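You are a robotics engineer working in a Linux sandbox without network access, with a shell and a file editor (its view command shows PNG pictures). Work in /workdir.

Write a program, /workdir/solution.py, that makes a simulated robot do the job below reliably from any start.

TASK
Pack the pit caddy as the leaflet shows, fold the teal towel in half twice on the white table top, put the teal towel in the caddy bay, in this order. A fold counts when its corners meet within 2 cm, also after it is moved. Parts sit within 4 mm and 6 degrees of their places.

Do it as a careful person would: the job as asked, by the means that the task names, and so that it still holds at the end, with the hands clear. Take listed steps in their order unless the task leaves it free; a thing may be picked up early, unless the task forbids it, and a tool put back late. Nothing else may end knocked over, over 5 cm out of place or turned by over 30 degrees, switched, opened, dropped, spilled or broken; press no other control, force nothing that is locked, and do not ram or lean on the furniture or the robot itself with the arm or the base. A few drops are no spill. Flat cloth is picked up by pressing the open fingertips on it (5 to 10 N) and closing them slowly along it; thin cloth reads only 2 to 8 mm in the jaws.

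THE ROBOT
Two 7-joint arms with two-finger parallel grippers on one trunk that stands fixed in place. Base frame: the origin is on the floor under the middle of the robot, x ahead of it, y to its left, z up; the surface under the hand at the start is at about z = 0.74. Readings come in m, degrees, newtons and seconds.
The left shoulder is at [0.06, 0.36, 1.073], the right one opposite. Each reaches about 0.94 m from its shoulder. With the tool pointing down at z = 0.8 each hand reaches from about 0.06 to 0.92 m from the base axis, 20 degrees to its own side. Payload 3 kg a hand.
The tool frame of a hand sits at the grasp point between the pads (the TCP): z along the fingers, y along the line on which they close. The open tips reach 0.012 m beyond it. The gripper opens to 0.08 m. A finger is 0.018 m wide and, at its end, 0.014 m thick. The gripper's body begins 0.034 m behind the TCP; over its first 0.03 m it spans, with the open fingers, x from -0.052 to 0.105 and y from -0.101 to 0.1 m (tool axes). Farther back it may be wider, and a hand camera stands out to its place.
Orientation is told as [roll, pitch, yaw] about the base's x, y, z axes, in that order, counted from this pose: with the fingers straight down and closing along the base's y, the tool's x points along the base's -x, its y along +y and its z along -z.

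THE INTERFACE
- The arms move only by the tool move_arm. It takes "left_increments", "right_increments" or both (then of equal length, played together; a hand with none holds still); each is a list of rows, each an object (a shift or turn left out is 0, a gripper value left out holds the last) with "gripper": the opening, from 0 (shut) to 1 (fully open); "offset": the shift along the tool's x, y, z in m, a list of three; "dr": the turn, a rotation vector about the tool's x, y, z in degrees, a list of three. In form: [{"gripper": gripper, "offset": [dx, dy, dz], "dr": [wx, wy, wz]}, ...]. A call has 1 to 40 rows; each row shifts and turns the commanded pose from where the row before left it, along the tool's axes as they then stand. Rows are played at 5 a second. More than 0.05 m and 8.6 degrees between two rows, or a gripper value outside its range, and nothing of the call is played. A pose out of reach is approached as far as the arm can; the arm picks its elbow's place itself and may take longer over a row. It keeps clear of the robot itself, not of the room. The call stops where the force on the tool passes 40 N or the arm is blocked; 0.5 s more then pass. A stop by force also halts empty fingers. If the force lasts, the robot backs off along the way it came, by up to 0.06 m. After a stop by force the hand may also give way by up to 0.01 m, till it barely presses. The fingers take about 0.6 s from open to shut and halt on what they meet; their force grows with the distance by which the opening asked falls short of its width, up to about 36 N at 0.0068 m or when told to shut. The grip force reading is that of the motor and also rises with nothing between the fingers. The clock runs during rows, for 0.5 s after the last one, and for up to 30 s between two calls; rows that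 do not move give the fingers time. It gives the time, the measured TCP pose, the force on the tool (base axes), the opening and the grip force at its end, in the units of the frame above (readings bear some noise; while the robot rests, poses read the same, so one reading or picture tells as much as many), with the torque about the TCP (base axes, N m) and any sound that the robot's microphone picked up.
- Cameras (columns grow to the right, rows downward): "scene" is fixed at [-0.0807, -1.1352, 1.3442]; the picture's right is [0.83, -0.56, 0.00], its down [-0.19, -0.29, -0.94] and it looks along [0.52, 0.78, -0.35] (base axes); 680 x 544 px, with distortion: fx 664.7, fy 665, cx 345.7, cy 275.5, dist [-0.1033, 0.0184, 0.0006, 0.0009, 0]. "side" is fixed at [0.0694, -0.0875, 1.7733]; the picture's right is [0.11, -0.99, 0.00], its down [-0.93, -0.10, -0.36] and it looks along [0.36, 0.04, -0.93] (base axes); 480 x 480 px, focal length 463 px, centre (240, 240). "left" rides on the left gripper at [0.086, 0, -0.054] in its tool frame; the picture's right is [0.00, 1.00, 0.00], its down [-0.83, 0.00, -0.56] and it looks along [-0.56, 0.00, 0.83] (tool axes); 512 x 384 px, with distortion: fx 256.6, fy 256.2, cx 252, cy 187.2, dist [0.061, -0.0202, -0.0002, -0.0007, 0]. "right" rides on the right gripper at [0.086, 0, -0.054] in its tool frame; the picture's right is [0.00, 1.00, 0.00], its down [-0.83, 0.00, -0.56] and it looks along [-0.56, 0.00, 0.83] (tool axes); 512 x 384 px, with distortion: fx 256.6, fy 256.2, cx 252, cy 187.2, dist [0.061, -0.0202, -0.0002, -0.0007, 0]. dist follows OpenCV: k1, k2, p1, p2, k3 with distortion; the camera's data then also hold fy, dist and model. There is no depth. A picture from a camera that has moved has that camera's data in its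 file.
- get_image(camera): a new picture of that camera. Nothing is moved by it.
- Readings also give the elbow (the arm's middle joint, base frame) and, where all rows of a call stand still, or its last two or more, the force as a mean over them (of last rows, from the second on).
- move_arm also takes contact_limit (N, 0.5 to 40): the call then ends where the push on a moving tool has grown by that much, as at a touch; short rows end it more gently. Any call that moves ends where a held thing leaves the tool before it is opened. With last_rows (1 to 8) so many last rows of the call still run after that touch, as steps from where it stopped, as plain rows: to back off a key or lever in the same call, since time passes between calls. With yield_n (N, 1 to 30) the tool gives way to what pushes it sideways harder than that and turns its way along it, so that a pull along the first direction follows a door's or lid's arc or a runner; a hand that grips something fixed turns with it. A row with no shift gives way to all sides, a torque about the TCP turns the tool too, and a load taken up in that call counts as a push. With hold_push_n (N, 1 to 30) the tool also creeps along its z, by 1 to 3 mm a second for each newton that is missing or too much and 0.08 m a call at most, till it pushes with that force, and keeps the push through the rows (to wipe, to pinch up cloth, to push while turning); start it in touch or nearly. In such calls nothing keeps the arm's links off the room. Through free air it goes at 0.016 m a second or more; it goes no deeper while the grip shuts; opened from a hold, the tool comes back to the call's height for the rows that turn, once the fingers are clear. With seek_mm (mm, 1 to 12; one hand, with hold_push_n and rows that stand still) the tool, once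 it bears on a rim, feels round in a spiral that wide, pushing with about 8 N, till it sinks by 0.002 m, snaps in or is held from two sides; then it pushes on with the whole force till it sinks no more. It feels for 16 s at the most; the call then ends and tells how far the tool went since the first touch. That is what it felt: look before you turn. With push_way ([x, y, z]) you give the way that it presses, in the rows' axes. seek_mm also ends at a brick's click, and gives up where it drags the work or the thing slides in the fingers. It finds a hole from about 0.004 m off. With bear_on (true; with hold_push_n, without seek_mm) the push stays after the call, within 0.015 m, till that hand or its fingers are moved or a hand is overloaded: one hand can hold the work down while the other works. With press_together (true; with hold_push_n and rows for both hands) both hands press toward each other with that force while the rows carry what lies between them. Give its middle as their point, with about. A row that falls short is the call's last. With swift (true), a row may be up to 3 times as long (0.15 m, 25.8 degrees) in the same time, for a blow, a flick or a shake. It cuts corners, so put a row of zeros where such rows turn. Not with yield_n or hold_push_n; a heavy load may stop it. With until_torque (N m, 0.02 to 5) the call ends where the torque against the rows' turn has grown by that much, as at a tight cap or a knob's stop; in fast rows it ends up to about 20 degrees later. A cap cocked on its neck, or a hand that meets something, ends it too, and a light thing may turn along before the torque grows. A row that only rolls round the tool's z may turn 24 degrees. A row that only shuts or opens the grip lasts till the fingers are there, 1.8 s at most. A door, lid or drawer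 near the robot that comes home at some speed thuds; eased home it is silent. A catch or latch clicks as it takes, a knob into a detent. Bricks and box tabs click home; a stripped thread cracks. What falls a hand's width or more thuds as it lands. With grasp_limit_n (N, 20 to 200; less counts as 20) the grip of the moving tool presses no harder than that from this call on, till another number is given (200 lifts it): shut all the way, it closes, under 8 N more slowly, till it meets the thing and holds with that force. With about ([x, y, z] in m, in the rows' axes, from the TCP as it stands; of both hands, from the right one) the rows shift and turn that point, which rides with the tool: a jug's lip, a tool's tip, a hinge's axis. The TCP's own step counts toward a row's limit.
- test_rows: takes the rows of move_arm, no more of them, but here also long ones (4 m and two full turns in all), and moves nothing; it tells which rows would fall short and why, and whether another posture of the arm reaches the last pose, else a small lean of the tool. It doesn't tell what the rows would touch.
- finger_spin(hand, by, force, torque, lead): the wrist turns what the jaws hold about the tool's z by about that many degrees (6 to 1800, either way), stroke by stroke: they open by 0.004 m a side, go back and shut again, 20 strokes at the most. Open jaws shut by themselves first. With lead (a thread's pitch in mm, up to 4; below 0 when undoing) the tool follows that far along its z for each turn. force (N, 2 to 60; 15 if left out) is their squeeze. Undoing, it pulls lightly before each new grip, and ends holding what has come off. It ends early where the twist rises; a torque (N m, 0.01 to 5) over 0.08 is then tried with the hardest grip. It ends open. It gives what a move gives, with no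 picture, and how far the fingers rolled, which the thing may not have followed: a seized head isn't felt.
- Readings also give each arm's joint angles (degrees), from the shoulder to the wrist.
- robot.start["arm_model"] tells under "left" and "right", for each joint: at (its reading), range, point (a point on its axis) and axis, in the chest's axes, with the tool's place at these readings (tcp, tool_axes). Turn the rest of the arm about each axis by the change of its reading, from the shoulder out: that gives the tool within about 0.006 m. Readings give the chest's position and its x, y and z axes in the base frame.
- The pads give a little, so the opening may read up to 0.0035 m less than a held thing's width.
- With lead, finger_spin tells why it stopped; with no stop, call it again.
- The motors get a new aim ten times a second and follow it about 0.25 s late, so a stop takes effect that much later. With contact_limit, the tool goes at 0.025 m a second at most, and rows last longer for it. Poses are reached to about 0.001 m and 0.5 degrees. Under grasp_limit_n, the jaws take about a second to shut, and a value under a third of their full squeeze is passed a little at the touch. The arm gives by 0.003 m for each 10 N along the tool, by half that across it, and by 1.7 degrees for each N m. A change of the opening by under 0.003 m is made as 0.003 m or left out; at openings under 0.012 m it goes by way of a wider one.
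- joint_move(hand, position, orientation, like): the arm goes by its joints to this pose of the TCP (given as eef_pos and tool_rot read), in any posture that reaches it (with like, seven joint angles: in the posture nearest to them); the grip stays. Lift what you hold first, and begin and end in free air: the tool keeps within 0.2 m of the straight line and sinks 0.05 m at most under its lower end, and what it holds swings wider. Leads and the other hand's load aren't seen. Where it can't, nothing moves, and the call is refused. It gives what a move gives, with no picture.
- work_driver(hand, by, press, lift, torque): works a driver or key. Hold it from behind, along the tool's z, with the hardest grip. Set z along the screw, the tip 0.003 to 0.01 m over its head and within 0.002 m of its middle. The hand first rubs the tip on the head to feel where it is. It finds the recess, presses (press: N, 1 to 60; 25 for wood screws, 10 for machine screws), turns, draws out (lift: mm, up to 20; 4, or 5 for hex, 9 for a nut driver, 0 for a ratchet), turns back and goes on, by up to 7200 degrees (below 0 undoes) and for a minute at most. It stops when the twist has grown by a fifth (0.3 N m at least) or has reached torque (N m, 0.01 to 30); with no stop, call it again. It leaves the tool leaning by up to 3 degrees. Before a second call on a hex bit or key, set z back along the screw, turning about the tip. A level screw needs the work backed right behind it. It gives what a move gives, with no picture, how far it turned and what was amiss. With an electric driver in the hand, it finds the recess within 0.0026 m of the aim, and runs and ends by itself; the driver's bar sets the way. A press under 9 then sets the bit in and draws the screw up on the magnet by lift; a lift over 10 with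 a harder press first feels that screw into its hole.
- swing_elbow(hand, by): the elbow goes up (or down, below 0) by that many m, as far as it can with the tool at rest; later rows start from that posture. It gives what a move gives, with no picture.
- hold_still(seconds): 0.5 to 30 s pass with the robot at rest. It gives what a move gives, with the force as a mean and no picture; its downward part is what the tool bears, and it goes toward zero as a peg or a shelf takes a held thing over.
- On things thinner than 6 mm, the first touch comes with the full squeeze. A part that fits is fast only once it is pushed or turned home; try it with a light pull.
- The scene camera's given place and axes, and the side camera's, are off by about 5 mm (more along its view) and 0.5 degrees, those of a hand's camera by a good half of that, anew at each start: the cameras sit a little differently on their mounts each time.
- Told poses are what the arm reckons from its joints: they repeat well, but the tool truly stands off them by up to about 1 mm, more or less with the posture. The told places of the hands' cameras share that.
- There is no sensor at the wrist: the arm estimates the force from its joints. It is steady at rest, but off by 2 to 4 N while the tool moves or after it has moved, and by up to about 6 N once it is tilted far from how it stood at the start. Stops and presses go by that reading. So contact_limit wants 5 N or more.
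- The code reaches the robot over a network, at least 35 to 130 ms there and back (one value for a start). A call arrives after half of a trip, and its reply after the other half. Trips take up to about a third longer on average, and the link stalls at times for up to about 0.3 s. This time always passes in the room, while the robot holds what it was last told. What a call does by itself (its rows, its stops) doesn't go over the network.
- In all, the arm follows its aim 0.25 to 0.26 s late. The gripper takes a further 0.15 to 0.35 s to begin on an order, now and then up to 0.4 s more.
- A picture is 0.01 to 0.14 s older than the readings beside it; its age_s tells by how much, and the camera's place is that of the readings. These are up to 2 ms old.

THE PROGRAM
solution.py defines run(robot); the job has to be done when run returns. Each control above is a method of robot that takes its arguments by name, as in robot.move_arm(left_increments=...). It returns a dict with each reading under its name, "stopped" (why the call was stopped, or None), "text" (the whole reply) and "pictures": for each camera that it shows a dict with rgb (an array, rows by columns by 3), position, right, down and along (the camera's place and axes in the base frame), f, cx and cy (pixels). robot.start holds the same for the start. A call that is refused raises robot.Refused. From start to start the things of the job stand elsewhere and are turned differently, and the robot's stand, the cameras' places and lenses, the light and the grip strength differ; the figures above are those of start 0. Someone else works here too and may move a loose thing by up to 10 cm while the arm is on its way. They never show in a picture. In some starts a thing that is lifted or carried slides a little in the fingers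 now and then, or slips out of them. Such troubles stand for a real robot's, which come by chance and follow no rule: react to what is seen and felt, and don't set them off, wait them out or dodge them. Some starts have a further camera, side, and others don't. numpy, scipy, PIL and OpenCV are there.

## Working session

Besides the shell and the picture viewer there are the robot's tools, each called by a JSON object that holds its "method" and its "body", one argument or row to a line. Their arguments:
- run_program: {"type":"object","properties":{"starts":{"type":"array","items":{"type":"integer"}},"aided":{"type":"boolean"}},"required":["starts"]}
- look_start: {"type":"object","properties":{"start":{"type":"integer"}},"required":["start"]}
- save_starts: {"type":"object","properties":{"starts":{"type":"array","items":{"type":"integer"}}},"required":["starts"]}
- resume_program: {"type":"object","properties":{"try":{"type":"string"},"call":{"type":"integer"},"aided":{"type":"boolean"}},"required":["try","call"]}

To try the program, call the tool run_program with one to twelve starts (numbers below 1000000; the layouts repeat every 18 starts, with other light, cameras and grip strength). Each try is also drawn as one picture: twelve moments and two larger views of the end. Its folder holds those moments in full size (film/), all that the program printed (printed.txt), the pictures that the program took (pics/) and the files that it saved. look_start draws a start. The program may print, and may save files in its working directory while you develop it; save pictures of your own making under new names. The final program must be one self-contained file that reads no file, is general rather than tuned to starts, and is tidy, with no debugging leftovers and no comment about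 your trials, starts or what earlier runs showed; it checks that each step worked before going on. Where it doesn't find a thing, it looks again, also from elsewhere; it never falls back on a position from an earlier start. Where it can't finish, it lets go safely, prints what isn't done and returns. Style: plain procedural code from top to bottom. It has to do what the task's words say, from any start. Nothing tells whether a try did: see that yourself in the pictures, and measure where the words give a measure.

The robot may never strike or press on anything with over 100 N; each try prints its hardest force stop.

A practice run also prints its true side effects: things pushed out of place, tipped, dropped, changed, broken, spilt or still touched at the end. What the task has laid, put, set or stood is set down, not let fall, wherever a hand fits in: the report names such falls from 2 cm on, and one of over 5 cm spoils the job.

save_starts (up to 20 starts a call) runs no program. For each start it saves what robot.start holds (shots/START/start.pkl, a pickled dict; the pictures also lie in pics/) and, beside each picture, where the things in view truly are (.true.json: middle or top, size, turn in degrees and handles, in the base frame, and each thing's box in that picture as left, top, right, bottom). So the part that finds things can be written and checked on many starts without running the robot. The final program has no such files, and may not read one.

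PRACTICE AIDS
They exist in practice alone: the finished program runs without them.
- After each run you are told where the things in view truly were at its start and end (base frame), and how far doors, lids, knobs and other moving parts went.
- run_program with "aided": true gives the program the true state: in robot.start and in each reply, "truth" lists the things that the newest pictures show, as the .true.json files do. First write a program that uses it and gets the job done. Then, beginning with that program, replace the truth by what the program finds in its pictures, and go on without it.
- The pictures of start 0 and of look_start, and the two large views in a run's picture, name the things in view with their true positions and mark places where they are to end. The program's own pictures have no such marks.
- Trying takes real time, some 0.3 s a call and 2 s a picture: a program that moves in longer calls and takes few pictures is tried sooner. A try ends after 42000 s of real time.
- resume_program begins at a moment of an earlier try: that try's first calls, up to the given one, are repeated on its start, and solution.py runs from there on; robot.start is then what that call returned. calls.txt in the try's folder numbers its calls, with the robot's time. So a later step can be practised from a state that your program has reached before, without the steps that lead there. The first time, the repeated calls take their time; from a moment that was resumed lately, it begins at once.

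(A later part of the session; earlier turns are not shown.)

{"method": "run_program", "body": {
  "starts": [7,21,22,23,24,26,27,28,32,33,34,37],
  "aided": true
}}

```text
start 7: the program ran to its end; ended at 1896 s after 1089 calls; force stops 0; side effects: none; picture: runs/064_start7/film.png
truly, at the start (base frame, m): white dish wheel middle [0.388, -0.04, 0.752], turned -7.0 degrees; white dish wheel middle [0.509, 0.066, 0.752], turned -89.0 degrees; white dish wheel middle [0.515, 0.143, 0.752], turned -90.0 degrees; white dish wheel middle [0.645, 0.116, 0.752], turned -108.0 degrees; red oil bottle middle [0.329, 0.058, 0.784], turned -132.0 degrees; yellow oil bottle middle [0.411, 0.067, 0.784], turned -82.0 degrees; green oil bottle middle [0.318, -0.052, 0.784], turned 125.0 degrees; purple oil bottle middle [0.359, 0.16, 0.784], turned 107.0 degrees; short race pack middle [0.537, -0.004, 0.788], turned -1.0 degrees; short race pack middle [0.632, 0.033, 0.788], turned -63.0 degrees; teal towel middle [0.69, -0.136, 0.759], its own corners [[0.665, -0.106, 0.741], [0.63, -0.191, 0.741], [0.811, -0.177, 0.741], [0.748, -0.001, 0.741]], 27% lying open; white table top top [0.6, -0.1, 0.74], turned -90.0 degrees; caddy bay top [0.408, 0.33, 0.744], turned -90.0 degrees; pit caddy middle [0.46, 0.33, 0.799], turned -90.0 degrees; leaflet middle [0.799, 0.327, 0.873], turned -89.0 degrees; yellow club t-shirt middle [0.475, -0.458, 0.776], its own corners (two of the hem, then the upper outer ends) [[0.396, -0.458, 0.742], [0.467, -0.447, 0.742], [0.522, -0.55, 0.741], [0.42, -0.375, 0.741]], the middle of its top edge [0.556, -0.47, 0.745], 19% lying open
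truly, at the end (base frame, m): white dish wheel middle [0.553, 0.418, 0.781], turned -17.0 degrees; white dish wheel middle [0.553, 0.418, 0.831], turned 51.0 degrees; white dish wheel middle [0.552, 0.418, 0.806], turned 120.0 degrees; white dish wheel middle [0.553, 0.419, 0.756], turned 12.0 degrees; red oil bottle middle [0.526, 0.359, 0.788], turned 165.0 degrees; yellow oil bottle middle [0.579, 0.359, 0.788], turned -140.0 degrees; green oil bottle middle [0.527, 0.228, 0.788], turned 155.0 degrees; purple oil bottle middle [0.579, 0.228, 0.788], turned 72.0 degrees; short race pack middle [0.554, 0.314, 0.792], turned -90.0 degrees; short race pack middle [0.554, 0.273, 0.792], turned -90.0 degrees; teal towel middle [0.477, -0.082, 0.743], its own corners [[0.538, 0.115, 0.741], [0.54, 0.117, 0.742], [0.536, -0.278, 0.745], [0.516, -0.261, 0.741]], 49% lying open; white table top top [0.6, -0.1, 0.74], turned -90.0 degrees; caddy bay top [0.407, 0.33, 0.744], turned -90.0 degrees; yellow club t-shirt middle [0.475, -0.458, 0.776], its own corners (two of the hem, then the upper outer ends) [[0.396, -0.458, 0.742], [0.467, -0.447, 0.742], [0.522, -0.55, 0.741], [0.42, -0.375, 0.741]], the middle of its top edge [0.556, -0.47, 0.745], 19% lying open; pit caddy middle [0.459, 0.33, 0.799], turned -90.0 degrees; folded yellow club t-shirt middle [0.455, -0.735, 0.771], turned -89.0 degrees
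Not done: the towel could not be folded neatly
calls 1089 looks 190 filled 10

start 21: the program ran to its end; ended at 1957 s after 1100 calls; force stops 5, the hardest at 66 N; side effects: none; picture: runs/064_start21/film.png
truly, at the start (base frame, m): white dish wheel middle [0.324, 0.259, 0.752], turned 71.0 degrees; white dish wheel middle [0.341, 0.036, 0.752], turned -105.0 degrees; white dish wheel middle [0.495, 0.265, 0.752], turned -89.0 degrees; white dish wheel middle [0.536, 0.076, 0.752], turned 88.0 degrees; red oil bottle middle [0.393, 0.187, 0.784], turned -41.0 degrees; yellow oil bottle middle [0.658, 0.223, 0.784], turned -70.0 degrees; green oil bottle middle [0.428, 0.277, 0.784], turned 68.0 degrees; purple oil bottle middle [0.583, 0.223, 0.784], turned -142.0 degrees; short race pack middle [0.647, 0.335, 0.788], turned -14.0 degrees; short race pack middle [0.46, 0.141, 0.788], turned -29.0 degrees; teal towel middle [0.721, 0.013, 0.76], its own corners [[0.698, 0.044, 0.741], [0.654, -0.048, 0.741], [0.838, -0.044, 0.741], [0.827, 0.133, 0.741]], 29% lying open; white table top top [0.6, 0.05, 0.74], turned -90.0 degrees; caddy bay top [0.408, 0.48, 0.744], turned -90.0 degrees; pit caddy middle [0.46, 0.48, 0.799], turned -90.0 degrees; leaflet middle [0.802, 0.409, 0.873], turned -86.0 degrees
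truly, at the end (base frame, m): white dish wheel middle [0.55, 0.569, 0.831], turned 102.0 degrees; white dish wheel middle [0.55, 0.57, 0.781], turned -145.0 degrees; white dish wheel middle [0.55, 0.569, 0.806], turned -129.0 degrees; white dish wheel middle [0.551, 0.569, 0.756], turned 114.0 degrees; red oil bottle middle [0.525, 0.509, 0.788], turned 20.0 degrees; yellow oil bottle middle [0.577, 0.51, 0.788], turned -130.0 degrees; green oil bottle middle [0.526, 0.379, 0.788], turned 99.0 degrees; purple oil bottle middle [0.578, 0.38, 0.788], turned -172.0 degrees; short race pack middle [0.551, 0.465, 0.792], turned -89.0 degrees; short race pack middle [0.552, 0.424, 0.792], turned -90.0 degrees; teal towel middle [0.496, 0.061, 0.747], its own corners [[0.362, -0.041, 0.758], [0.524, -0.134, 0.741], [0.675, 0.189, 0.745], [0.497, 0.252, 0.741]], 75% lying open; white table top top [0.6, 0.05, 0.74], turned -90.0 degrees; caddy bay top [0.405, 0.48, 0.744], turned -90.0 degrees; folded yellow club t-shirt middle [0.455, -0.585, 0.771], turned -89.0 degrees; folded yellow club t-shirt middle [0.465, -0.581, 0.75], turned -91.0 degrees; pit caddy middle [0.457, 0.48, 0.799], turned -90.0 degrees
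Not done: the towel could not be folded neatly
calls 1100 looks 151 filled 10

start 22: the program ran to its end; ended at 1684 s after 1013 calls; force stops 0; side effects: none; picture: runs/064_start22/film.png
truly, at the start (base frame, m): white dish wheel middle [0.347, -0.02, 0.752], turned -97.0 degrees; white dish wheel middle [0.487, -0.239, 0.752], turned 129.0 degrees; white dish wheel middle [0.332, -0.153, 0.752], turned -160.0 degrees; white dish wheel middle [0.64, -0.014, 0.752], turned -97.0 degrees; red oil bottle middle [0.31, -0.278, 0.784], turned -51.0 degrees; yellow oil bottle middle [0.508, -0.072, 0.784], turned -110.0 degrees; green oil bottle middle [0.584, -0.165, 0.784], turned 45.0 degrees; purple oil bottle middle [0.422, -0.038, 0.784], turned -125.0 degrees; short race pack middle [0.51, -0.151, 0.788], turned -51.0 degrees; short race pack middle [0.611, -0.101, 0.788], turned -67.0 degrees; teal towel middle [0.688, -0.259, 0.761], its own corners [[0.653, -0.229, 0.745], [0.602, -0.322, 0.741], [0.797, -0.298, 0.741], [0.754, -0.135, 0.741]], 24% lying open; white table top top [0.6, -0.25, 0.74], turned -90.0 degrees; caddy bay top [0.408, 0.18, 0.744], turned -90.0 degrees; pit caddy middle [0.46, 0.18, 0.799], turned -90.0 degrees; leaflet middle [0.795, 0.109, 0.873], turned -87.0 degrees; yellow club t-shirt middle [0.475, -0.608, 0.776], its own corners (two of the hem, then the upper outer ends) [[0.396, -0.607, 0.742], [0.468, -0.597, 0.742], [0.522, -0.7, 0.741], [0.42, -0.525, 0.741]], the middle of its top edge [0.556, -0.62, 0.745], 19% lying open
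truly, at the end (base frame, m): white dish wheel middle [0.553, 0.268, 0.756], turned -57.0 degrees; white dish wheel middle [0.552, 0.267, 0.806], turned -60.0 degrees; white dish wheel middle [0.552, 0.268, 0.781], turned 150.0 degrees; white dish wheel middle [0.553, 0.268, 0.831], turned 74.0 degrees; red oil bottle middle [0.527, 0.207, 0.788], turned -111.0 degrees; yellow oil bottle middle [0.579, 0.208, 0.788], turned -169.0 degrees; green oil bottle middle [0.527, 0.078, 0.788], turned 75.0 degrees; purple oil bottle middle [0.578, 0.078, 0.788], turned -156.0 degrees; short race pack middle [0.553, 0.122, 0.792], turned -90.0 degrees; short race pack middle [0.553, 0.164, 0.792], turned -90.0 degrees; teal towel middle [0.456, -0.302, 0.749], its own corners [[0.531, -0.482, 0.757], [0.555, -0.425, 0.751], [0.388, -0.118, 0.741], [0.416, -0.134, 0.762]], 33% lying open; white table top top [0.6, -0.25, 0.74], turned -90.0 degrees; caddy bay top [0.407, 0.18, 0.744], turned -90.0 degrees; yellow club t-shirt middle [0.476, -0.609, 0.775], its own corners (two of the hem, then the upper outer ends) [[0.396, -0.607, 0.742], [0.468, -0.597, 0.742], [0.522, -0.7, 0.741], [0.42, -0.525, 0.741]], the middle of its top edge [0.556, -0.62, 0.745], 19% lying open; pit caddy middle [0.459, 0.18, 0.799], turned -90.0 degrees
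Not done: the towel could not be folded neatly
calls 1013 looks 152 filled 10

start 23: the program ran to its end; ended at 1829 s after 1123 calls; force stops 1, the hardest at 48 N; side effects: none; picture: runs/064_start23/film.png
truly, at the start (base frame, m): white dish wheel middle [0.367, -0.01, 0.752], turned 130.0 degrees; white dish wheel middle [0.511, -0.106, 0.752], turned 11.0 degrees; white dish wheel middle [0.484, -0.005, 0.752], turned -86.0 degrees; white dish wheel middle [0.61, -0.01, 0.752], turned -99.0 degrees; red oil bottle middle [0.33, -0.081, 0.784], turned -6.0 degrees; yellow oil bottle middle [0.411, -0.24, 0.784], turned -91.0 degrees; green oil bottle middle [0.385, -0.092, 0.784], turned 16.0 degrees; purple oil bottle middle [0.41, -0.149, 0.784], turned -67.0 degrees; short race pack middle [0.598, -0.155, 0.788], turned -149.0 degrees; short race pack middle [0.639, -0.087, 0.788], turned -100.0 degrees; teal towel middle [0.742, -0.288, 0.76], its own corners [[0.724, -0.264, 0.749], [0.644, -0.312, 0.741], [0.836, -0.367, 0.741], [0.815, -0.204, 0.742]], 23% lying open; white table top top [0.6, -0.25, 0.74], turned -90.0 degrees; caddy bay top [0.408, 0.18, 0.744], turned -90.0 degrees; leaflet middle [0.805, 0.114, 0.873], turned -91.0 degrees; pit caddy middle [0.46, 0.18, 0.799], turned -90.0 degrees; yellow club t-shirt middle [0.475, -0.608, 0.776], its own corners (two of the hem, then the upper outer ends) [[0.396, -0.607, 0.742], [0.468, -0.597, 0.742], [0.522, -0.7, 0.741], [0.42, -0.525, 0.741]], the middle of its top edge [0.556, -0.62, 0.745], 19% lying open
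truly, at the end (base frame, m): white dish wheel middle [0.555, 0.266, 0.781], turned -120.0 degrees; white dish wheel middle [0.554, 0.266, 0.806], turned 61.0 degrees; white dish wheel middle [0.554, 0.266, 0.756], turned -77.0 degrees; white dish wheel middle [0.554, 0.266, 0.831], turned -99.0 degrees; red oil bottle middle [0.527, 0.207, 0.788], turned -77.0 degrees; yellow oil bottle middle [0.58, 0.207, 0.788], turned -150.0 degrees; green oil bottle middle [0.527, 0.077, 0.788], turned 44.0 degrees; purple oil bottle middle [0.579, 0.076, 0.788], turned -98.0 degrees; short race pack middle [0.552, 0.121, 0.792], turned 89.0 degrees; short race pack middle [0.553, 0.162, 0.792], turned -90.0 degrees; teal towel middle [0.6, -0.198, 0.743], its own corners [[0.626, 0.009, 0.741], [0.434, -0.033, 0.741], [0.518, -0.406, 0.746], [0.708, -0.377, 0.741]], 84% lying open; white table top top [0.6, -0.25, 0.74], turned -90.0 degrees; caddy bay top [0.407, 0.18, 0.744], turned -91.0 degrees; yellow club t-shirt middle [0.475, -0.608, 0.776], its own corners (two of the hem, then the upper outer ends) [[0.396, -0.607, 0.742], [0.468, -0.597, 0.742], [0.522, -0.7, 0.741], [0.42, -0.525, 0.741]], the middle of its top edge [0.556, -0.62, 0.745], 19% lying open; pit caddy middle [0.459, 0.179, 0.799], turned -91.0 degrees
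Not done: the towel could not be folded neatly
calls 1123 looks 180 filled 10

start 24: the program ran to its end; ended at 1871 s after 1150 calls; force stops 4, the hardest at 57 N; side effects: none; picture: runs/064_start24/film.png
truly, at the start (base frame, m): white dish wheel middle [0.278, 0.251, 0.752], turned -173.0 degrees; white dish wheel middle [0.381, 0.017, 0.752], turned -110.0 degrees; white dish wheel middle [0.485, 0.247, 0.752], turned -66.0 degrees; white dish wheel middle [0.587, 0.241, 0.752], turned 130.0 degrees; red oil bottle middle [0.556, 0.166, 0.784], turned -55.0 degrees; yellow oil bottle middle [0.313, 0.175, 0.784], turned -91.0 degrees; green oil bottle middle [0.271, 0.078, 0.784], turned -43.0 degrees; purple oil bottle middle [0.408, 0.255, 0.784], turned 175.0 degrees; short race pack middle [0.418, 0.138, 0.788], turned 116.0 degrees; short race pack middle [0.495, 0.117, 0.788], turned 79.0 degrees; teal towel middle [0.688, 0.024, 0.763], its own corners [[0.676, 0.066, 0.75], [0.6, -0.009, 0.741], [0.793, -0.041, 0.741], [0.768, 0.109, 0.749]], 22% lying open; white table top top [0.55, 0.0, 0.74], turned -90.0 degrees; caddy bay top [0.358, 0.43, 0.744], turned -90.0 degrees; pit caddy middle [0.41, 0.43, 0.799], turned -90.0 degrees; leaflet middle [0.759, 0.371, 0.873], turned -88.0 degrees
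truly, at the end (base frame, m): white dish wheel middle [0.502, 0.52, 0.806], turned 131.0 degrees; white dish wheel middle [0.502, 0.52, 0.756], turned -180.0 degrees; white dish wheel middle [0.502, 0.52, 0.781], turned -56.0 degrees; white dish wheel middle [0.502, 0.521, 0.831], turned 130.0 degrees; red oil bottle middle [0.476, 0.46, 0.788], turned 4.0 degrees; yellow oil bottle middle [0.529, 0.46, 0.788], turned -151.0 degrees; green oil bottle middle [0.477, 0.33, 0.788], turned -61.0 degrees; purple oil bottle middle [0.529, 0.33, 0.788], turned 145.0 degrees; short race pack middle [0.503, 0.416, 0.792], turned 90.0 degrees; short race pack middle [0.503, 0.374, 0.792], turned 90.0 degrees; teal towel middle [0.422, -0.036, 0.744], its own corners [[0.338, 0.156, 0.742], [0.54, 0.156, 0.748], [0.561, -0.221, 0.752], [0.349, -0.165, 0.742]], 85% lying open; white table top top [0.55, 0.0, 0.74], turned -90.0 degrees; caddy bay top [0.357, 0.431, 0.744], turned -90.0 degrees; folded yellow club t-shirt middle [0.405, -0.635, 0.771], turned -89.0 degrees; pit caddy middle [0.409, 0.432, 0.799], turned -90.0 degrees; yellow club t-shirt middle [0.425, -0.358, 0.776], its own corners (two of the hem, then the upper outer ends) [[0.346, -0.357, 0.742], [0.418, -0.347, 0.742], [0.472, -0.45, 0.741], [0.37, -0.275, 0.741]], the middle of its top edge [0.506, -0.37, 0.745], 19% lying open
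Not done: the towel could not be folded neatly
calls 1150 looks 180 filled 10

start 26: the program ran to its end; ended at 1960 s after 1226 calls; force stops 1, the hardest at 56 N; side effects: none; picture: runs/064_start26/film.png
truly, at the start (base frame, m): white dish wheel middle [0.461, 0.114, 0.752], turned 160.0 degrees; white dish wheel middle [0.39, 0.24, 0.752], turned -103.0 degrees; white dish wheel middle [0.491, 0.24, 0.752], turned -93.0 degrees; white dish wheel middle [0.574, 0.243, 0.752], turned -80.0 degrees; red oil bottle middle [0.275, 0.071, 0.784], turned 70.0 degrees; yellow oil bottle middle [0.546, 0.173, 0.784], turned 116.0 degrees; green oil bottle middle [0.47, 0.038, 0.784], turned -141.0 degrees; purple oil bottle middle [0.388, 0.044, 0.784], turned -88.0 degrees; short race pack middle [0.538, 0.063, 0.788], turned 98.0 degrees; short race pack middle [0.593, 0.123, 0.788], turned -83.0 degrees; teal towel middle [0.65, -0.032, 0.761], its own corners [[0.611, 0.019, 0.749], [0.575, -0.091, 0.741], [0.779, -0.059, 0.741], [0.736, 0.092, 0.741]], 27% lying open; white table top top [0.55, 0.0, 0.74], turned -90.0 degrees; caddy bay top [0.358, 0.43, 0.744], turned -90.0 degrees; pit caddy middle [0.41, 0.43, 0.799], turned -90.0 degrees; leaflet middle [0.754, 0.418, 0.873], turned -91.0 degrees; yellow club t-shirt middle [0.425, -0.358, 0.776], its own corners (two of the hem, then the upper outer ends) [[0.346, -0.358, 0.742], [0.417, -0.347, 0.742], [0.472, -0.45, 0.741], [0.37, -0.275, 0.741]], the middle of its top edge [0.506, -0.37, 0.745], 19% lying open
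truly, at the end (base frame, m): white dish wheel middle [0.502, 0.519, 0.831], turned -149.0 degrees; white dish wheel middle [0.503, 0.52, 0.756], turned -103.0 degrees; white dish wheel middle [0.502, 0.519, 0.781], turned -133.0 degrees; white dish wheel middle [0.502, 0.52, 0.806], turned 30.0 degrees; red oil bottle middle [0.477, 0.459, 0.788], turned 131.0 degrees; yellow oil bottle middle [0.528, 0.46, 0.788], turned 56.0 degrees; green oil bottle middle [0.478, 0.329, 0.788], turned -116.0 degrees; purple oil bottle middle [0.529, 0.33, 0.788], turned -117.0 degrees; short race pack middle [0.503, 0.373, 0.792], turned 90.0 degrees; short race pack middle [0.503, 0.415, 0.792], turned -90.0 degrees; teal towel middle [0.425, 0.07, 0.746], its own corners [[0.408, -0.04, 0.741], [0.418, -0.021, 0.741], [0.4, -0.038, 0.742], [0.407, -0.047, 0.741]], 26% lying open; white table top top [0.55, 0.0, 0.74], turned -90.0 degrees; caddy bay top [0.357, 0.431, 0.744], turned -90.0 degrees; folded yellow club t-shirt middle [0.405, -0.635, 0.771], turned -89.0 degrees; pit caddy middle [0.409, 0.431, 0.799], turned -90.0 degrees; yellow club t-shirt middle [0.425, -0.358, 0.776], its own corners (two of the hem, then the upper outer ends) [[0.346, -0.358, 0.742], [0.417, -0.347, 0.742], [0.472, -0.45, 0.741], [0.37, -0.275, 0.741]], the middle of its top edge [0.506, -0.37, 0.745], 19% lying open
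Not done: the towel could not be folded neatly
calls 1226 looks 192 filled 10

start 27: the program ran to its end; ended at 1576 s after 947 calls; force stops 1, the hardest at 51 N; side effects: none; picture: runs/064_start27/film.png
truly, at the start (base frame, m): white dish wheel middle [0.271, 0.147, 0.752], turned -86.0 degrees; white dish wheel middle [0.394, 0.13, 0.752], turned -109.0 degrees; white dish wheel middle [0.595, 0.062, 0.752], turned -1.0 degrees; white dish wheel middle [0.485, 0.068, 0.752], turned -14.0 degrees; red oil bottle middle [0.324, 0.05, 0.784], turned 107.0 degrees; yellow oil bottle middle [0.343, -0.082, 0.784], turned -135.0 degrees; green oil bottle middle [0.599, 0.227, 0.784], turned -31.0 degrees; purple oil bottle middle [0.398, 0.052, 0.784], turned -70.0 degrees; short race pack middle [0.519, -0.044, 0.788], turned -52.0 degrees; short race pack middle [0.424, -0.026, 0.788], turned -128.0 degrees; teal towel middle [0.687, -0.143, 0.761], its own corners [[0.659, -0.113, 0.741], [0.605, -0.196, 0.743], [0.79, -0.18, 0.741], [0.752, -0.027, 0.754]], 25% lying open; white table top top [0.55, -0.1, 0.74], turned -90.0 degrees; caddy bay top [0.358, 0.33, 0.744], turned -90.0 degrees; pit caddy middle [0.41, 0.33, 0.799], turned -90.0 degrees; leaflet middle [0.736, 0.327, 0.873], turned -90.0 degrees
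truly, at the end (base frame, m): white dish wheel middle [0.503, 0.417, 0.806], turned -85.0 degrees; white dish wheel middle [0.503, 0.418, 0.831], turned 103.0 degrees; white dish wheel middle [0.503, 0.418, 0.781], turned 159.0 degrees; white dish wheel middle [0.503, 0.418, 0.756], turned -143.0 degrees; red oil bottle middle [0.477, 0.358, 0.788], turned 37.0 degrees; yellow oil bottle middle [0.529, 0.358, 0.788], turned 171.0 degrees; green oil bottle middle [0.478, 0.228, 0.788], turned -1.0 degrees; purple oil bottle middle [0.529, 0.228, 0.788], turned -104.0 degrees; short race pack middle [0.503, 0.272, 0.792], turned -90.0 degrees; short race pack middle [0.503, 0.314, 0.792], turned -90.0 degrees; teal towel middle [0.36, 0.331, 0.748], its own corners [[0.421, 0.235, 0.746], [0.418, 0.234, 0.748], [0.424, 0.243, 0.745], [0.42, 0.235, 0.745]], 27% lying open; white table top top [0.55, -0.1, 0.74], turned -90.0 degrees; caddy bay top [0.357, 0.33, 0.744], turned -90.0 degrees; yellow club t-shirt middle [0.425, -0.458, 0.776], its own corners (two of the hem, then the upper outer ends) [[0.346, -0.458, 0.742], [0.417, -0.447, 0.742], [0.472, -0.55, 0.741], [0.37, -0.375, 0.741]], the middle of its top edge [0.506, -0.47, 0.745], 19% lying open; pit caddy middle [0.409, 0.33, 0.799], turned -90.0 degrees; folded yellow club t-shirt middle [0.405, -0.735, 0.771], turned -89.0 degrees
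calls 947 looks 164 filled 10

start 28: the program ran to its end; ended at 1732 s after 1040 calls; force stops 2, the hardest at 62 N; side effects: none; picture: runs/064_start28/film.png
truly, at the start (base frame, m): white dish wheel middle [0.326, 0.119, 0.752], turned -103.0 degrees; white dish wheel middle [0.442, -0.139, 0.752], turned 2.0 degrees; white dish wheel middle [0.556, -0.058, 0.752], turned -5.0 degrees; white dish wheel middle [0.638, 0.138, 0.752], turned -66.0 degrees; red oil bottle middle [0.482, -0.015, 0.784], turned 64.0 degrees; yellow oil bottle middle [0.456, 0.07, 0.784], turned 68.0 degrees; green oil bottle middle [0.485, 0.152, 0.784], turned -163.0 degrees; purple oil bottle middle [0.597, 0.039, 0.784], turned -42.0 degrees; short race pack middle [0.547, 0.119, 0.788], turned 170.0 degrees; short race pack middle [0.672, 0.048, 0.788], turned -74.0 degrees; teal towel middle [0.718, -0.098, 0.758], its own corners [[0.684, -0.073, 0.745], [0.609, -0.164, 0.741], [0.84, -0.164, 0.741], [0.76, -0.012, 0.743]], 29% lying open; white table top top [0.6, -0.1, 0.74], turned -90.0 degrees; caddy bay top [0.408, 0.33, 0.744], turned -90.0 degrees; pit caddy middle [0.46, 0.33, 0.799], turned -90.0 degrees; leaflet middle [0.794, 0.349, 0.873], turned -90.0 degrees; yellow club t-shirt middle [0.475, -0.458, 0.776], its own corners (two of the hem, then the upper outer ends) [[0.396, -0.457, 0.742], [0.468, -0.447, 0.742], [0.522, -0.55, 0.741], [0.42, -0.375, 0.741]], the middle of its top edge [0.556, -0.47, 0.745], 19% lying open
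truly, at the end (base frame, m): white dish wheel middle [0.552, 0.418, 0.756], turned -103.0 degrees; white dish wheel middle [0.553, 0.417, 0.781], turned 82.0 degrees; white dish wheel middle [0.553, 0.417, 0.831], turned -26.0 degrees; white dish wheel middle [0.553, 0.417, 0.806], turned 64.0 degrees; red oil bottle middle [0.526, 0.357, 0.788], turned -5.0 degrees; yellow oil bottle middle [0.579, 0.357, 0.788], turned 9.0 degrees; green oil bottle middle [0.527, 0.227, 0.788], turned -133.0 degrees; purple oil bottle middle [0.579, 0.228, 0.788], turned -72.0 degrees; short race pack middle [0.553, 0.313, 0.792], turned 90.0 degrees; short race pack middle [0.553, 0.272, 0.792], turned -90.0 degrees; teal towel middle [0.403, 0.329, 0.749], its own corners [[0.462, 0.237, 0.745], [0.458, 0.259, 0.745], [0.457, 0.229, 0.761], [0.458, 0.235, 0.757]], 26% lying open; white table top top [0.6, -0.1, 0.74], turned -90.0 degrees; caddy bay top [0.407, 0.329, 0.744], turned -90.0 degrees; yellow club t-shirt middle [0.475, -0.458, 0.776], its own corners (two of the hem, then the upper outer ends) [[0.396, -0.457, 0.742], [0.468, -0.447, 0.742], [0.522, -0.55, 0.741], [0.42, -0.375, 0.741]], the middle of its top edge [0.556, -0.47, 0.745], 19% lying open; pit caddy middle [0.459, 0.329, 0.799], turned -90.0 degrees; folded yellow club t-shirt middle [0.455, -0.735, 0.771], turned -89.0 degrees
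calls 1040 looks 159 filled 10

start 32: the program ran to its end; ended at 1940 s after 1116 calls; force stops 1, the hardest at 69 N; side effects: none; picture: runs/064_start32/film.png
truly, at the start (base frame, m): white dish wheel middle [0.386, 0.231, 0.752], turned -120.0 degrees; white dish wheel middle [0.473, 0.234, 0.752], turned -90.0 degrees; white dish wheel middle [0.563, 0.197, 0.752], turned 106.0 degrees; white dish wheel middle [0.671, 0.218, 0.752], turned -56.0 degrees; red oil bottle middle [0.379, 0.073, 0.784], turned 82.0 degrees; yellow oil bottle middle [0.438, 0.138, 0.784], turned -163.0 degrees; green oil bottle middle [0.46, 0.082, 0.784], turned 118.0 degrees; purple oil bottle middle [0.727, 0.096, 0.784], turned -166.0 degrees; short race pack middle [0.615, 0.082, 0.788], turned -80.0 degrees; short race pack middle [0.52, 0.119, 0.788], turned -37.0 degrees; teal towel middle [0.726, -0.033, 0.76], its own corners [[0.712, -0.007, 0.741], [0.659, -0.081, 0.741], [0.84, -0.086, 0.741], [0.816, 0.084, 0.742]], 26% lying open; white table top top [0.65, 0.0, 0.74], turned -90.0 degrees; caddy bay top [0.458, 0.43, 0.744], turned -90.0 degrees; pit caddy middle [0.51, 0.43, 0.799], turned -90.0 degrees; yellow club t-shirt middle [0.525, -0.358, 0.776], its own corners (two of the hem, then the upper outer ends) [[0.446, -0.358, 0.742], [0.517, -0.347, 0.742], [0.572, -0.45, 0.741], [0.47, -0.275, 0.741]], the middle of its top edge [0.606, -0.37, 0.745], 19% lying open
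truly, at the end (base frame, m): white dish wheel middle [0.603, 0.519, 0.831], turned 13.0 degrees; white dish wheel middle [0.603, 0.519, 0.806], turned 121.0 degrees; white dish wheel middle [0.603, 0.519, 0.756], turned -142.0 degrees; white dish wheel middle [0.603, 0.519, 0.781], turned 4.0 degrees; red oil bottle middle [0.577, 0.458, 0.788], turned 141.0 degrees; yellow oil bottle middle [0.629, 0.459, 0.788], turned 136.0 degrees; green oil bottle middle [0.577, 0.329, 0.788], turned 152.0 degrees; purple oil bottle middle [0.63, 0.329, 0.788], turned 165.0 degrees; short race pack middle [0.603, 0.373, 0.792], turned -90.0 degrees; short race pack middle [0.603, 0.415, 0.792], turned -90.0 degrees; teal towel middle [0.611, 0.005, 0.746], its own corners [[0.627, 0.221, 0.752], [0.451, 0.136, 0.753], [0.629, -0.206, 0.741], [0.612, -0.149, 0.744]], 59% lying open; white table top top [0.65, 0.0, 0.74], turned -90.0 degrees; caddy bay top [0.457, 0.43, 0.744], turned -90.0 degrees; folded yellow club t-shirt middle [0.505, -0.635, 0.771], turned -89.0 degrees; pit caddy middle [0.509, 0.43, 0.799], turned -90.0 degrees; yellow club t-shirt middle [0.525, -0.358, 0.776], its own corners (two of the hem, then the upper outer ends) [[0.446, -0.358, 0.742], [0.517, -0.347, 0.742], [0.572, -0.45, 0.741], [0.47, -0.275, 0.741]], the middle of its top edge [0.606, -0.37, 0.745], 19% lying open
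Not done: the towel could not be folded neatly
calls 1116 looks 180 filled 10

start 33: the program ran to its end; ended at 1937 s after 1105 calls; force stops 0; side effects: none; picture: runs/064_start33/film.png
truly, at the start (base frame, m): white dish wheel middle [0.349, 0.021, 0.752], turned -68.0 degrees; white dish wheel middle [0.391, 0.105, 0.752], turned -88.0 degrees; white dish wheel middle [0.47, 0.091, 0.752], turned -99.0 degrees; white dish wheel middle [0.645, -0.02, 0.752], turned -128.0 degrees; red oil bottle middle [0.37, -0.055, 0.784], turned 104.0 degrees; yellow oil bottle middle [0.457, 0.021, 0.784], turned -141.0 degrees; green oil bottle middle [0.541, 0.007, 0.784], turned 154.0 degrees; purple oil bottle middle [0.434, -0.086, 0.784], turned 13.0 degrees; short race pack middle [0.393, -0.154, 0.788], turned 75.0 degrees; short race pack middle [0.547, -0.099, 0.788], turned -170.0 degrees; teal towel middle [0.71, -0.162, 0.762], its own corners [[0.676, -0.138, 0.741], [0.622, -0.22, 0.745], [0.807, -0.205, 0.741], [0.765, -0.031, 0.744]], 26% lying open; white table top top [0.6, -0.15, 0.74], turned -90.0 degrees; caddy bay top [0.408, 0.28, 0.744], turned -90.0 degrees; leaflet middle [0.732, 0.332, 0.873], turned -93.0 degrees; pit caddy middle [0.46, 0.28, 0.799], turned -90.0 degrees; yellow club t-shirt middle [0.475, -0.508, 0.776], its own corners (two of the hem, then the upper outer ends) [[0.396, -0.507, 0.742], [0.468, -0.497, 0.742], [0.522, -0.6, 0.741], [0.42, -0.425, 0.741]], the middle of its top edge [0.556, -0.52, 0.745], 19% lying open
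truly, at the end (base frame, m): white dish wheel middle [0.553, 0.368, 0.756], turned 22.0 degrees; white dish wheel middle [0.553, 0.368, 0.806], turned 65.0 degrees; white dish wheel middle [0.554, 0.369, 0.781], turned -139.0 degrees; white dish wheel middle [0.553, 0.369, 0.831], turned 3.0 degrees; red oil bottle middle [0.527, 0.309, 0.788], turned 34.0 degrees; yellow oil bottle middle [0.579, 0.309, 0.788], turned 158.0 degrees; green oil bottle middle [0.528, 0.178, 0.788], turned -178.0 degrees; purple oil bottle middle [0.579, 0.179, 0.788], turned -18.0 degrees; short race pack middle [0.554, 0.222, 0.792], turned 90.0 degrees; short race pack middle [0.553, 0.265, 0.792], turned 90.0 degrees; teal towel middle [0.435, -0.167, 0.749], its own corners [[0.479, -0.338, 0.754], [0.566, -0.252, 0.741], [0.305, 0.023, 0.741], [0.51, -0.054, 0.763]], 44% lying open; white table top top [0.6, -0.15, 0.74], turned -90.0 degrees; caddy bay top [0.408, 0.28, 0.744], turned -90.0 degrees; yellow club t-shirt middle [0.475, -0.508, 0.776], its own corners (two of the hem, then the upper outer ends) [[0.396, -0.507, 0.742], [0.468, -0.497, 0.742], [0.522, -0.6, 0.741], [0.42, -0.425, 0.741]], the middle of its top edge [0.556, -0.52, 0.745], 19% lying open; pit caddy middle [0.46, 0.28, 0.799], turned -90.0 degrees; leaflet middle [0.732, 0.332, 0.873], turned -93.0 degrees
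Not done: the towel could not be folded neatly
calls 1105 looks 164 filled 10

start 34: the program ran to its end; ended at 1653 s after 997 calls; force stops 0; side effects: none; picture: runs/064_start34/film.png
truly, at the start (base frame, m): white dish wheel middle [0.381, 0.164, 0.752], turned 51.0 degrees; white dish wheel middle [0.468, 0.181, 0.752], turned -97.0 degrees; white dish wheel middle [0.568, 0.176, 0.752], turned -163.0 degrees; white dish wheel middle [0.666, 0.168, 0.752], turned 26.0 degrees; red oil bottle middle [0.467, -0.008, 0.784], turned -176.0 degrees; yellow oil bottle middle [0.66, 0.095, 0.784], turned 17.0 degrees; green oil bottle middle [0.604, 0.009, 0.784], turned -75.0 degrees; purple oil bottle middle [0.413, -0.032, 0.784], turned -103.0 degrees; short race pack middle [0.44, 0.075, 0.788], turned 119.0 degrees; short race pack middle [0.525, 0.058, 0.788], turned 79.0 degrees; teal towel middle [0.783, -0.042, 0.767], its own corners [[0.753, 0.011, 0.741], [0.677, -0.084, 0.747], [0.868, -0.072, 0.741], [0.831, 0.07, 0.745]], 19% lying open; white table top top [0.65, -0.05, 0.74], turned -90.0 degrees; caddy bay top [0.458, 0.38, 0.744], turned -90.0 degrees; pit caddy middle [0.51, 0.38, 0.799], turned -90.0 degrees; leaflet middle [0.834, 0.378, 0.873], turned -89.0 degrees; yellow club t-shirt middle [0.525, -0.408, 0.776], its own corners (two of the hem, then the upper outer ends) [[0.446, -0.408, 0.742], [0.517, -0.397, 0.742], [0.572, -0.5, 0.741], [0.47, -0.325, 0.741]], the middle of its top edge [0.606, -0.42, 0.745], 19% lying open
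truly, at the end (base frame, m): white dish wheel middle [0.603, 0.468, 0.756], turned 120.0 degrees; white dish wheel middle [0.604, 0.468, 0.781], turned -117.0 degrees; white dish wheel middle [0.603, 0.468, 0.831], turned 57.0 degrees; white dish wheel middle [0.604, 0.468, 0.806], turned -134.0 degrees; red oil bottle middle [0.577, 0.409, 0.788], turned -115.0 degrees; yellow oil bottle middle [0.63, 0.408, 0.788], turned -43.0 degrees; green oil bottle middle [0.577, 0.278, 0.788], turned -46.0 degrees; purple oil bottle middle [0.63, 0.279, 0.788], turned -133.0 degrees; short race pack middle [0.604, 0.364, 0.792], turned 90.0 degrees; short race pack middle [0.604, 0.323, 0.792], turned 89.0 degrees; teal towel middle [0.488, -0.025, 0.743], its own corners [[0.616, 0.169, 0.741], [0.422, 0.17, 0.742], [0.414, -0.217, 0.741], [0.606, -0.218, 0.741]], 82% lying open; white table top top [0.65, -0.05, 0.74], turned -90.0 degrees; caddy bay top [0.458, 0.38, 0.744], turned -90.0 degrees; yellow club t-shirt middle [0.525, -0.408, 0.776], its own corners (two of the hem, then the upper outer ends) [[0.446, -0.408, 0.742], [0.517, -0.397, 0.742], [0.572, -0.5, 0.741], [0.47, -0.325, 0.741]], the middle of its top edge [0.606, -0.42, 0.745], 19% lying open; pit caddy middle [0.51, 0.38, 0.799], turned -90.0 degrees; folded yellow club t-shirt middle [0.505, -0.685, 0.771], turned -89.0 degrees
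Not done: the towel could not be folded neatly
calls 997 looks 149 filled 10

start 37: the program ran to its end; ended at 2123 s after 1183 calls; force stops 2, the hardest at 54 N; side effects: none; picture: runs/064_start37/film.png
truly, at the start (base frame, m): white dish wheel middle [0.515, -0.218, 0.752], turned -180.0 degrees; white dish wheel middle [0.469, -0.124, 0.752], turned 89.0 degrees; white dish wheel middle [0.521, -0.01, 0.752], turned -90.0 degrees; white dish wheel middle [0.652, -0.022, 0.752], turned -81.0 degrees; red oil bottle middle [0.382, -0.054, 0.784], turned -61.0 degrees; yellow oil bottle middle [0.382, -0.173, 0.784], turned -147.0 degrees; green oil bottle middle [0.448, 0.004, 0.784], turned -86.0 degrees; purple oil bottle middle [0.561, -0.125, 0.784], turned -164.0 degrees; short race pack middle [0.573, -0.072, 0.788], turned -86.0 degrees; short race pack middle [0.631, -0.129, 0.788], turned -75.0 degrees; teal towel middle [0.695, -0.261, 0.761], its own corners [[0.682, -0.237, 0.748], [0.612, -0.302, 0.741], [0.818, -0.304, 0.741], [0.729, -0.178, 0.741]], 24% lying open; white table top top [0.6, -0.25, 0.74], turned -90.0 degrees; caddy bay top [0.408, 0.18, 0.744], turned -90.0 degrees; leaflet middle [0.811, 0.11, 0.873], turned -89.0 degrees; pit caddy middle [0.46, 0.18, 0.799], turned -90.0 degrees; yellow club t-shirt middle [0.475, -0.608, 0.776], its own corners (two of the hem, then the upper outer ends) [[0.396, -0.608, 0.742], [0.467, -0.597, 0.742], [0.522, -0.7, 0.741], [0.42, -0.525, 0.741]], the middle of its top edge [0.556, -0.62, 0.745], 19% lying open
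truly, at the end (base frame, m): white dish wheel middle [0.553, 0.269, 0.756], turned -141.0 degrees; white dish wheel middle [0.552, 0.268, 0.831], turned -108.0 degrees; white dish wheel middle [0.553, 0.268, 0.781], turned 120.0 degrees; white dish wheel middle [0.552, 0.268, 0.806], turned -80.0 degrees; red oil bottle middle [0.526, 0.209, 0.788], turned -130.0 degrees; yellow oil bottle middle [0.578, 0.209, 0.788], turned 153.0 degrees; green oil bottle middle [0.527, 0.079, 0.788], turned -56.0 degrees; purple oil bottle middle [0.578, 0.078, 0.788], turned 167.0 degrees; short race pack middle [0.553, 0.165, 0.792], turned -91.0 degrees; short race pack middle [0.552, 0.122, 0.792], turned -90.0 degrees; teal towel middle [0.658, -0.216, 0.755], its own corners [[0.55, -0.188, 0.741], [0.561, -0.084, 0.741], [0.637, -0.392, 0.746], [0.788, -0.325, 0.76]], 42% lying open; white table top top [0.6, -0.25, 0.74], turned -90.0 degrees; caddy bay top [0.406, 0.18, 0.744], turned -90.0 degrees; yellow club t-shirt middle [0.475, -0.608, 0.776], its own corners (two of the hem, then the upper outer ends) [[0.396, -0.608, 0.742], [0.467, -0.597, 0.742], [0.522, -0.7, 0.741], [0.42, -0.525, 0.741]], the middle of its top edge [0.556, -0.62, 0.745], 19% lying open; pit caddy middle [0.458, 0.18, 0.799], turned -90.0 degrees
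Not done: the towel could not be folded neatly
calls 1183 looks 171 filled 10
```

```bash
cd /workdir; python3 w/folds.py 064_start{7,21,22,23,24,26,27,28,32,33,34,37} | cut -c1-330
```

```text
064_start7 
 653 F1 fold_along=F 
 680 F1 nipl2.8 nipr2.4 T[5 395 16 390 396 389] R[396 135 393 132] 6.1 | 707 F2 nipl4.2 ridgeT T[7 2 28 25 7 29] R[206 147 196 133] 8X T[7 2 28 25 7 29] 
 962 F1 nipl2.8 nipr2.4 T[7 393 29 374 390 377] R[394 136 392 133] 5.4 | 990 F2 nipl1.8 ridgeF GIVEUP T[3 381 24 361 379 364] 
 1066 F1 nipl2.4 nipr2.1
064_start21 
 468 F1 fold_along=F 
 502 F1 fold_along=F 
 530 F1 nipl2.4 nipr2.7 T[12 391 18 394 400 385] R[399 135 390 134] 6.4 | 557 F2 nipr4.4 ridgeT T[23 7 24 5 22 25] R[201 136 208 139] 9.8X T[23 7 24 5 22 25] 
 656 F1 STOP( row 13 (left hand): the force on the tool passed its l) nipl2.7 nipr2.4 T[9 390 7 396 393 393] R[390 132 393 138] 8.6 | 685 F2 nipr4.1 ridgeT T[9 11 11 8 18 7] R[202 139 195 138] 4.8X T[9 11 11 8 18 7]
064_start22 
 464 F1 nipl2.6 nipr2.6 T[8 394 13 391 401 385] R[393 135 395 127] 8.5 | 492 F2 nipl3.2 ridgeT unreach unreach T[11 2 28 21 12 29] R[206 136 197 139] 6.4X T[11 2 28 21 12 29] 
 614 F1 fold_along=F 
 642 F1 nipl2.6 nipr2.6 T[21 396 19 394 404 385] R[392 129 403 130] 11.6X 
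 832 F1 nipl2.6 nipr2.6 T[13 389 12 390 397 382] R[391 131 393 134] 7.4 | 861 F2 nipl4.5 ridgeT T[7 6 6 8 4 13] R[202 142 197 137] 11.7X T[7 6 6 8 4 13]
064_start23 
 732 F1 nipl2.8 nipr2.8 T[12 394 19 387 401 379] R[397 133 393 133] 7.1 | 761 F2 nipl2.8 ridgeF GIVEUP T[11 382 20 371 386 367] 
 806 F1 nipl2.8 nipr2.8 T[5 393 7 393 396 390] R[395 132 393 133] 6.2 | 834 F2 nipl3.5 ridgeT lay_down=F GIVEUP T[18 43 12 19 26 36] 
 1054 F1 nipl2.4 nipr3.2 T[13 391 14 394 385 400] R[388 138 394 134] 4.6 | 1082 F2 nipl2.8 ridgeF GIVEUP T[10 379 12 381 373 387]
064_start24 
 593 F1 nipl2.9 nipr2.9 T[5 389 2 393 392 391] R[382 135 393 139] 4.3 | 620 F2 nipl3.1 ridgeT T[8 17 21 18 21 22] R[197 147 200 136] 9.1X T[8 17 21 18 21 22]
064_start26 
 688 F1 fold_along=F 
 744 F1 fold_along=F 
 772 F1 fold_along=F 
 800 F1 nipl2.6 nipr2.3 T[7 392 14 393 396 390] R[392 133 396 135] 4.9 | 828 F2 nipl4.1 ridgeT T[17 20 22 20 14 28] R[200 148 202 135] 11.8X T[17 20 22 20 14 28] 
 1138 F1 nipl2.3 nipr2.3 T[27 383 9 394 386 391] R[388 131 391 133] 6.7 | 1166 F2 nipl4.6 ridgeT T[21 29 7 11 8 32] R[196 138 197 139] 5.2X T[21 29 7 11 8 32]
064_start27 
 455 F1 fold_along=F 
 484 F1 nipl2.2 nipr2.5 T[8 387 17 394 388 393] R[396 132 393 132] 5.4 | 511 F2 nipl3.4 ridgeT T[25 16 21 8 20 30] R[206 153 201 132] 12.7X T[25 16 21 8 20 30] 
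 660 F1 nipl2.2 nipr2.5 T[9 392 13 392 397 387] R[395 133 396 134] 4.9 | 691 F2 nipl2.5 ridgeF GIVEUP T[2 382 10 374 380 376] 
 736 F1 nipl2.2 nipr2.2 T[4 389 11 393 393 389] R[397 133 392 137] 5.9 | 763 F2 nipl3.1 ridgeT T[5 10 15 11 12 15] R[203 147 197 137] 8.7X T[5 10 15 11 12 15] 
 857 F1 nipl2.8 STOP( row 14 (right hand): the force on the tool passed its ) nipr2.5 T[4 387 15 393 388 392] R[395 131 393 137] 6 | 886 F2 nipl5.3 ridgeT T[3 13 11 6 15 5] R[201 137 197 139] 3.8 | 912 DRAW nipl3.9 T[4 11 12 4 13 4] R[201 137 196 138] 4 | 929 DRAW nipl3.6 T[4 11 9 1 9 4] R[204 139 201 139] 4.2 DONE
064_start28 
 942 F1 nipl2.3 STOP( row 5 (right hand): the force on the tool passed its l) STOP( row 1 (right hand): the force on the tool passed its l) nipr2.6 T[17 381 17 386 391 376] R[392 130 390 137] 7.6 | 975 F2 nipl4.6 ridgeT T[33 44 5 11 15 40] R[200 137 200 137] 3.9 | 1006 DRAW nipl6.4 T[34 43 5 11 15 39] R[199 137 202 137] 2.4 | 10
064_start32 
 715 F1 nipl2.4 nipr2.5 T[3 394 5 391 392 393] R[393 136 393 137] 5.9 | 742 F2 nipr3.7 ridgeT T[11 16 7 11 11 20] R[197 152 203 133] 10.9X T[11 16 7 11 11 20] 
 898 F1 nipl2.4 nipr2.4 T[12 394 9 394 402 386] R[391 135 400 137] 8.6 | 925 F2 nipr2.0 ridgeF GIVEUP T[10 378 7 383 387 374] 
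 971 F1 nipl1.9 nipr2.6 T[9 395 14 389 403 381] R[401 135 388 133] 6.5 | 998 F2 nipr4.4 ridgeT T[12 11 11 5 10 16] R[199 141 201 136] 5.1X T[12 11 11 5 10 16]
064_start33 
 612 F1 nipl2.9 nipr2.6 T[13 387 21 388 375 401] R[389 128 391 134] 9.7X
064_start34 
 469 F1 nipl2.0 nipr0.0 nipr2.3 T[31 390 49 392 410 369] R[397 148 406 123] 16.2X 
 781 F1 nipl2.0 nipr2.3 T[28 378 31 372 395 353] R[392 136 393 130] 7.6 | 808 F2 nipl1.6 ridgeF GIVEUP T[27 368 25 366 386 347] 
 973 F1 fold_along=F
064_start37 
```

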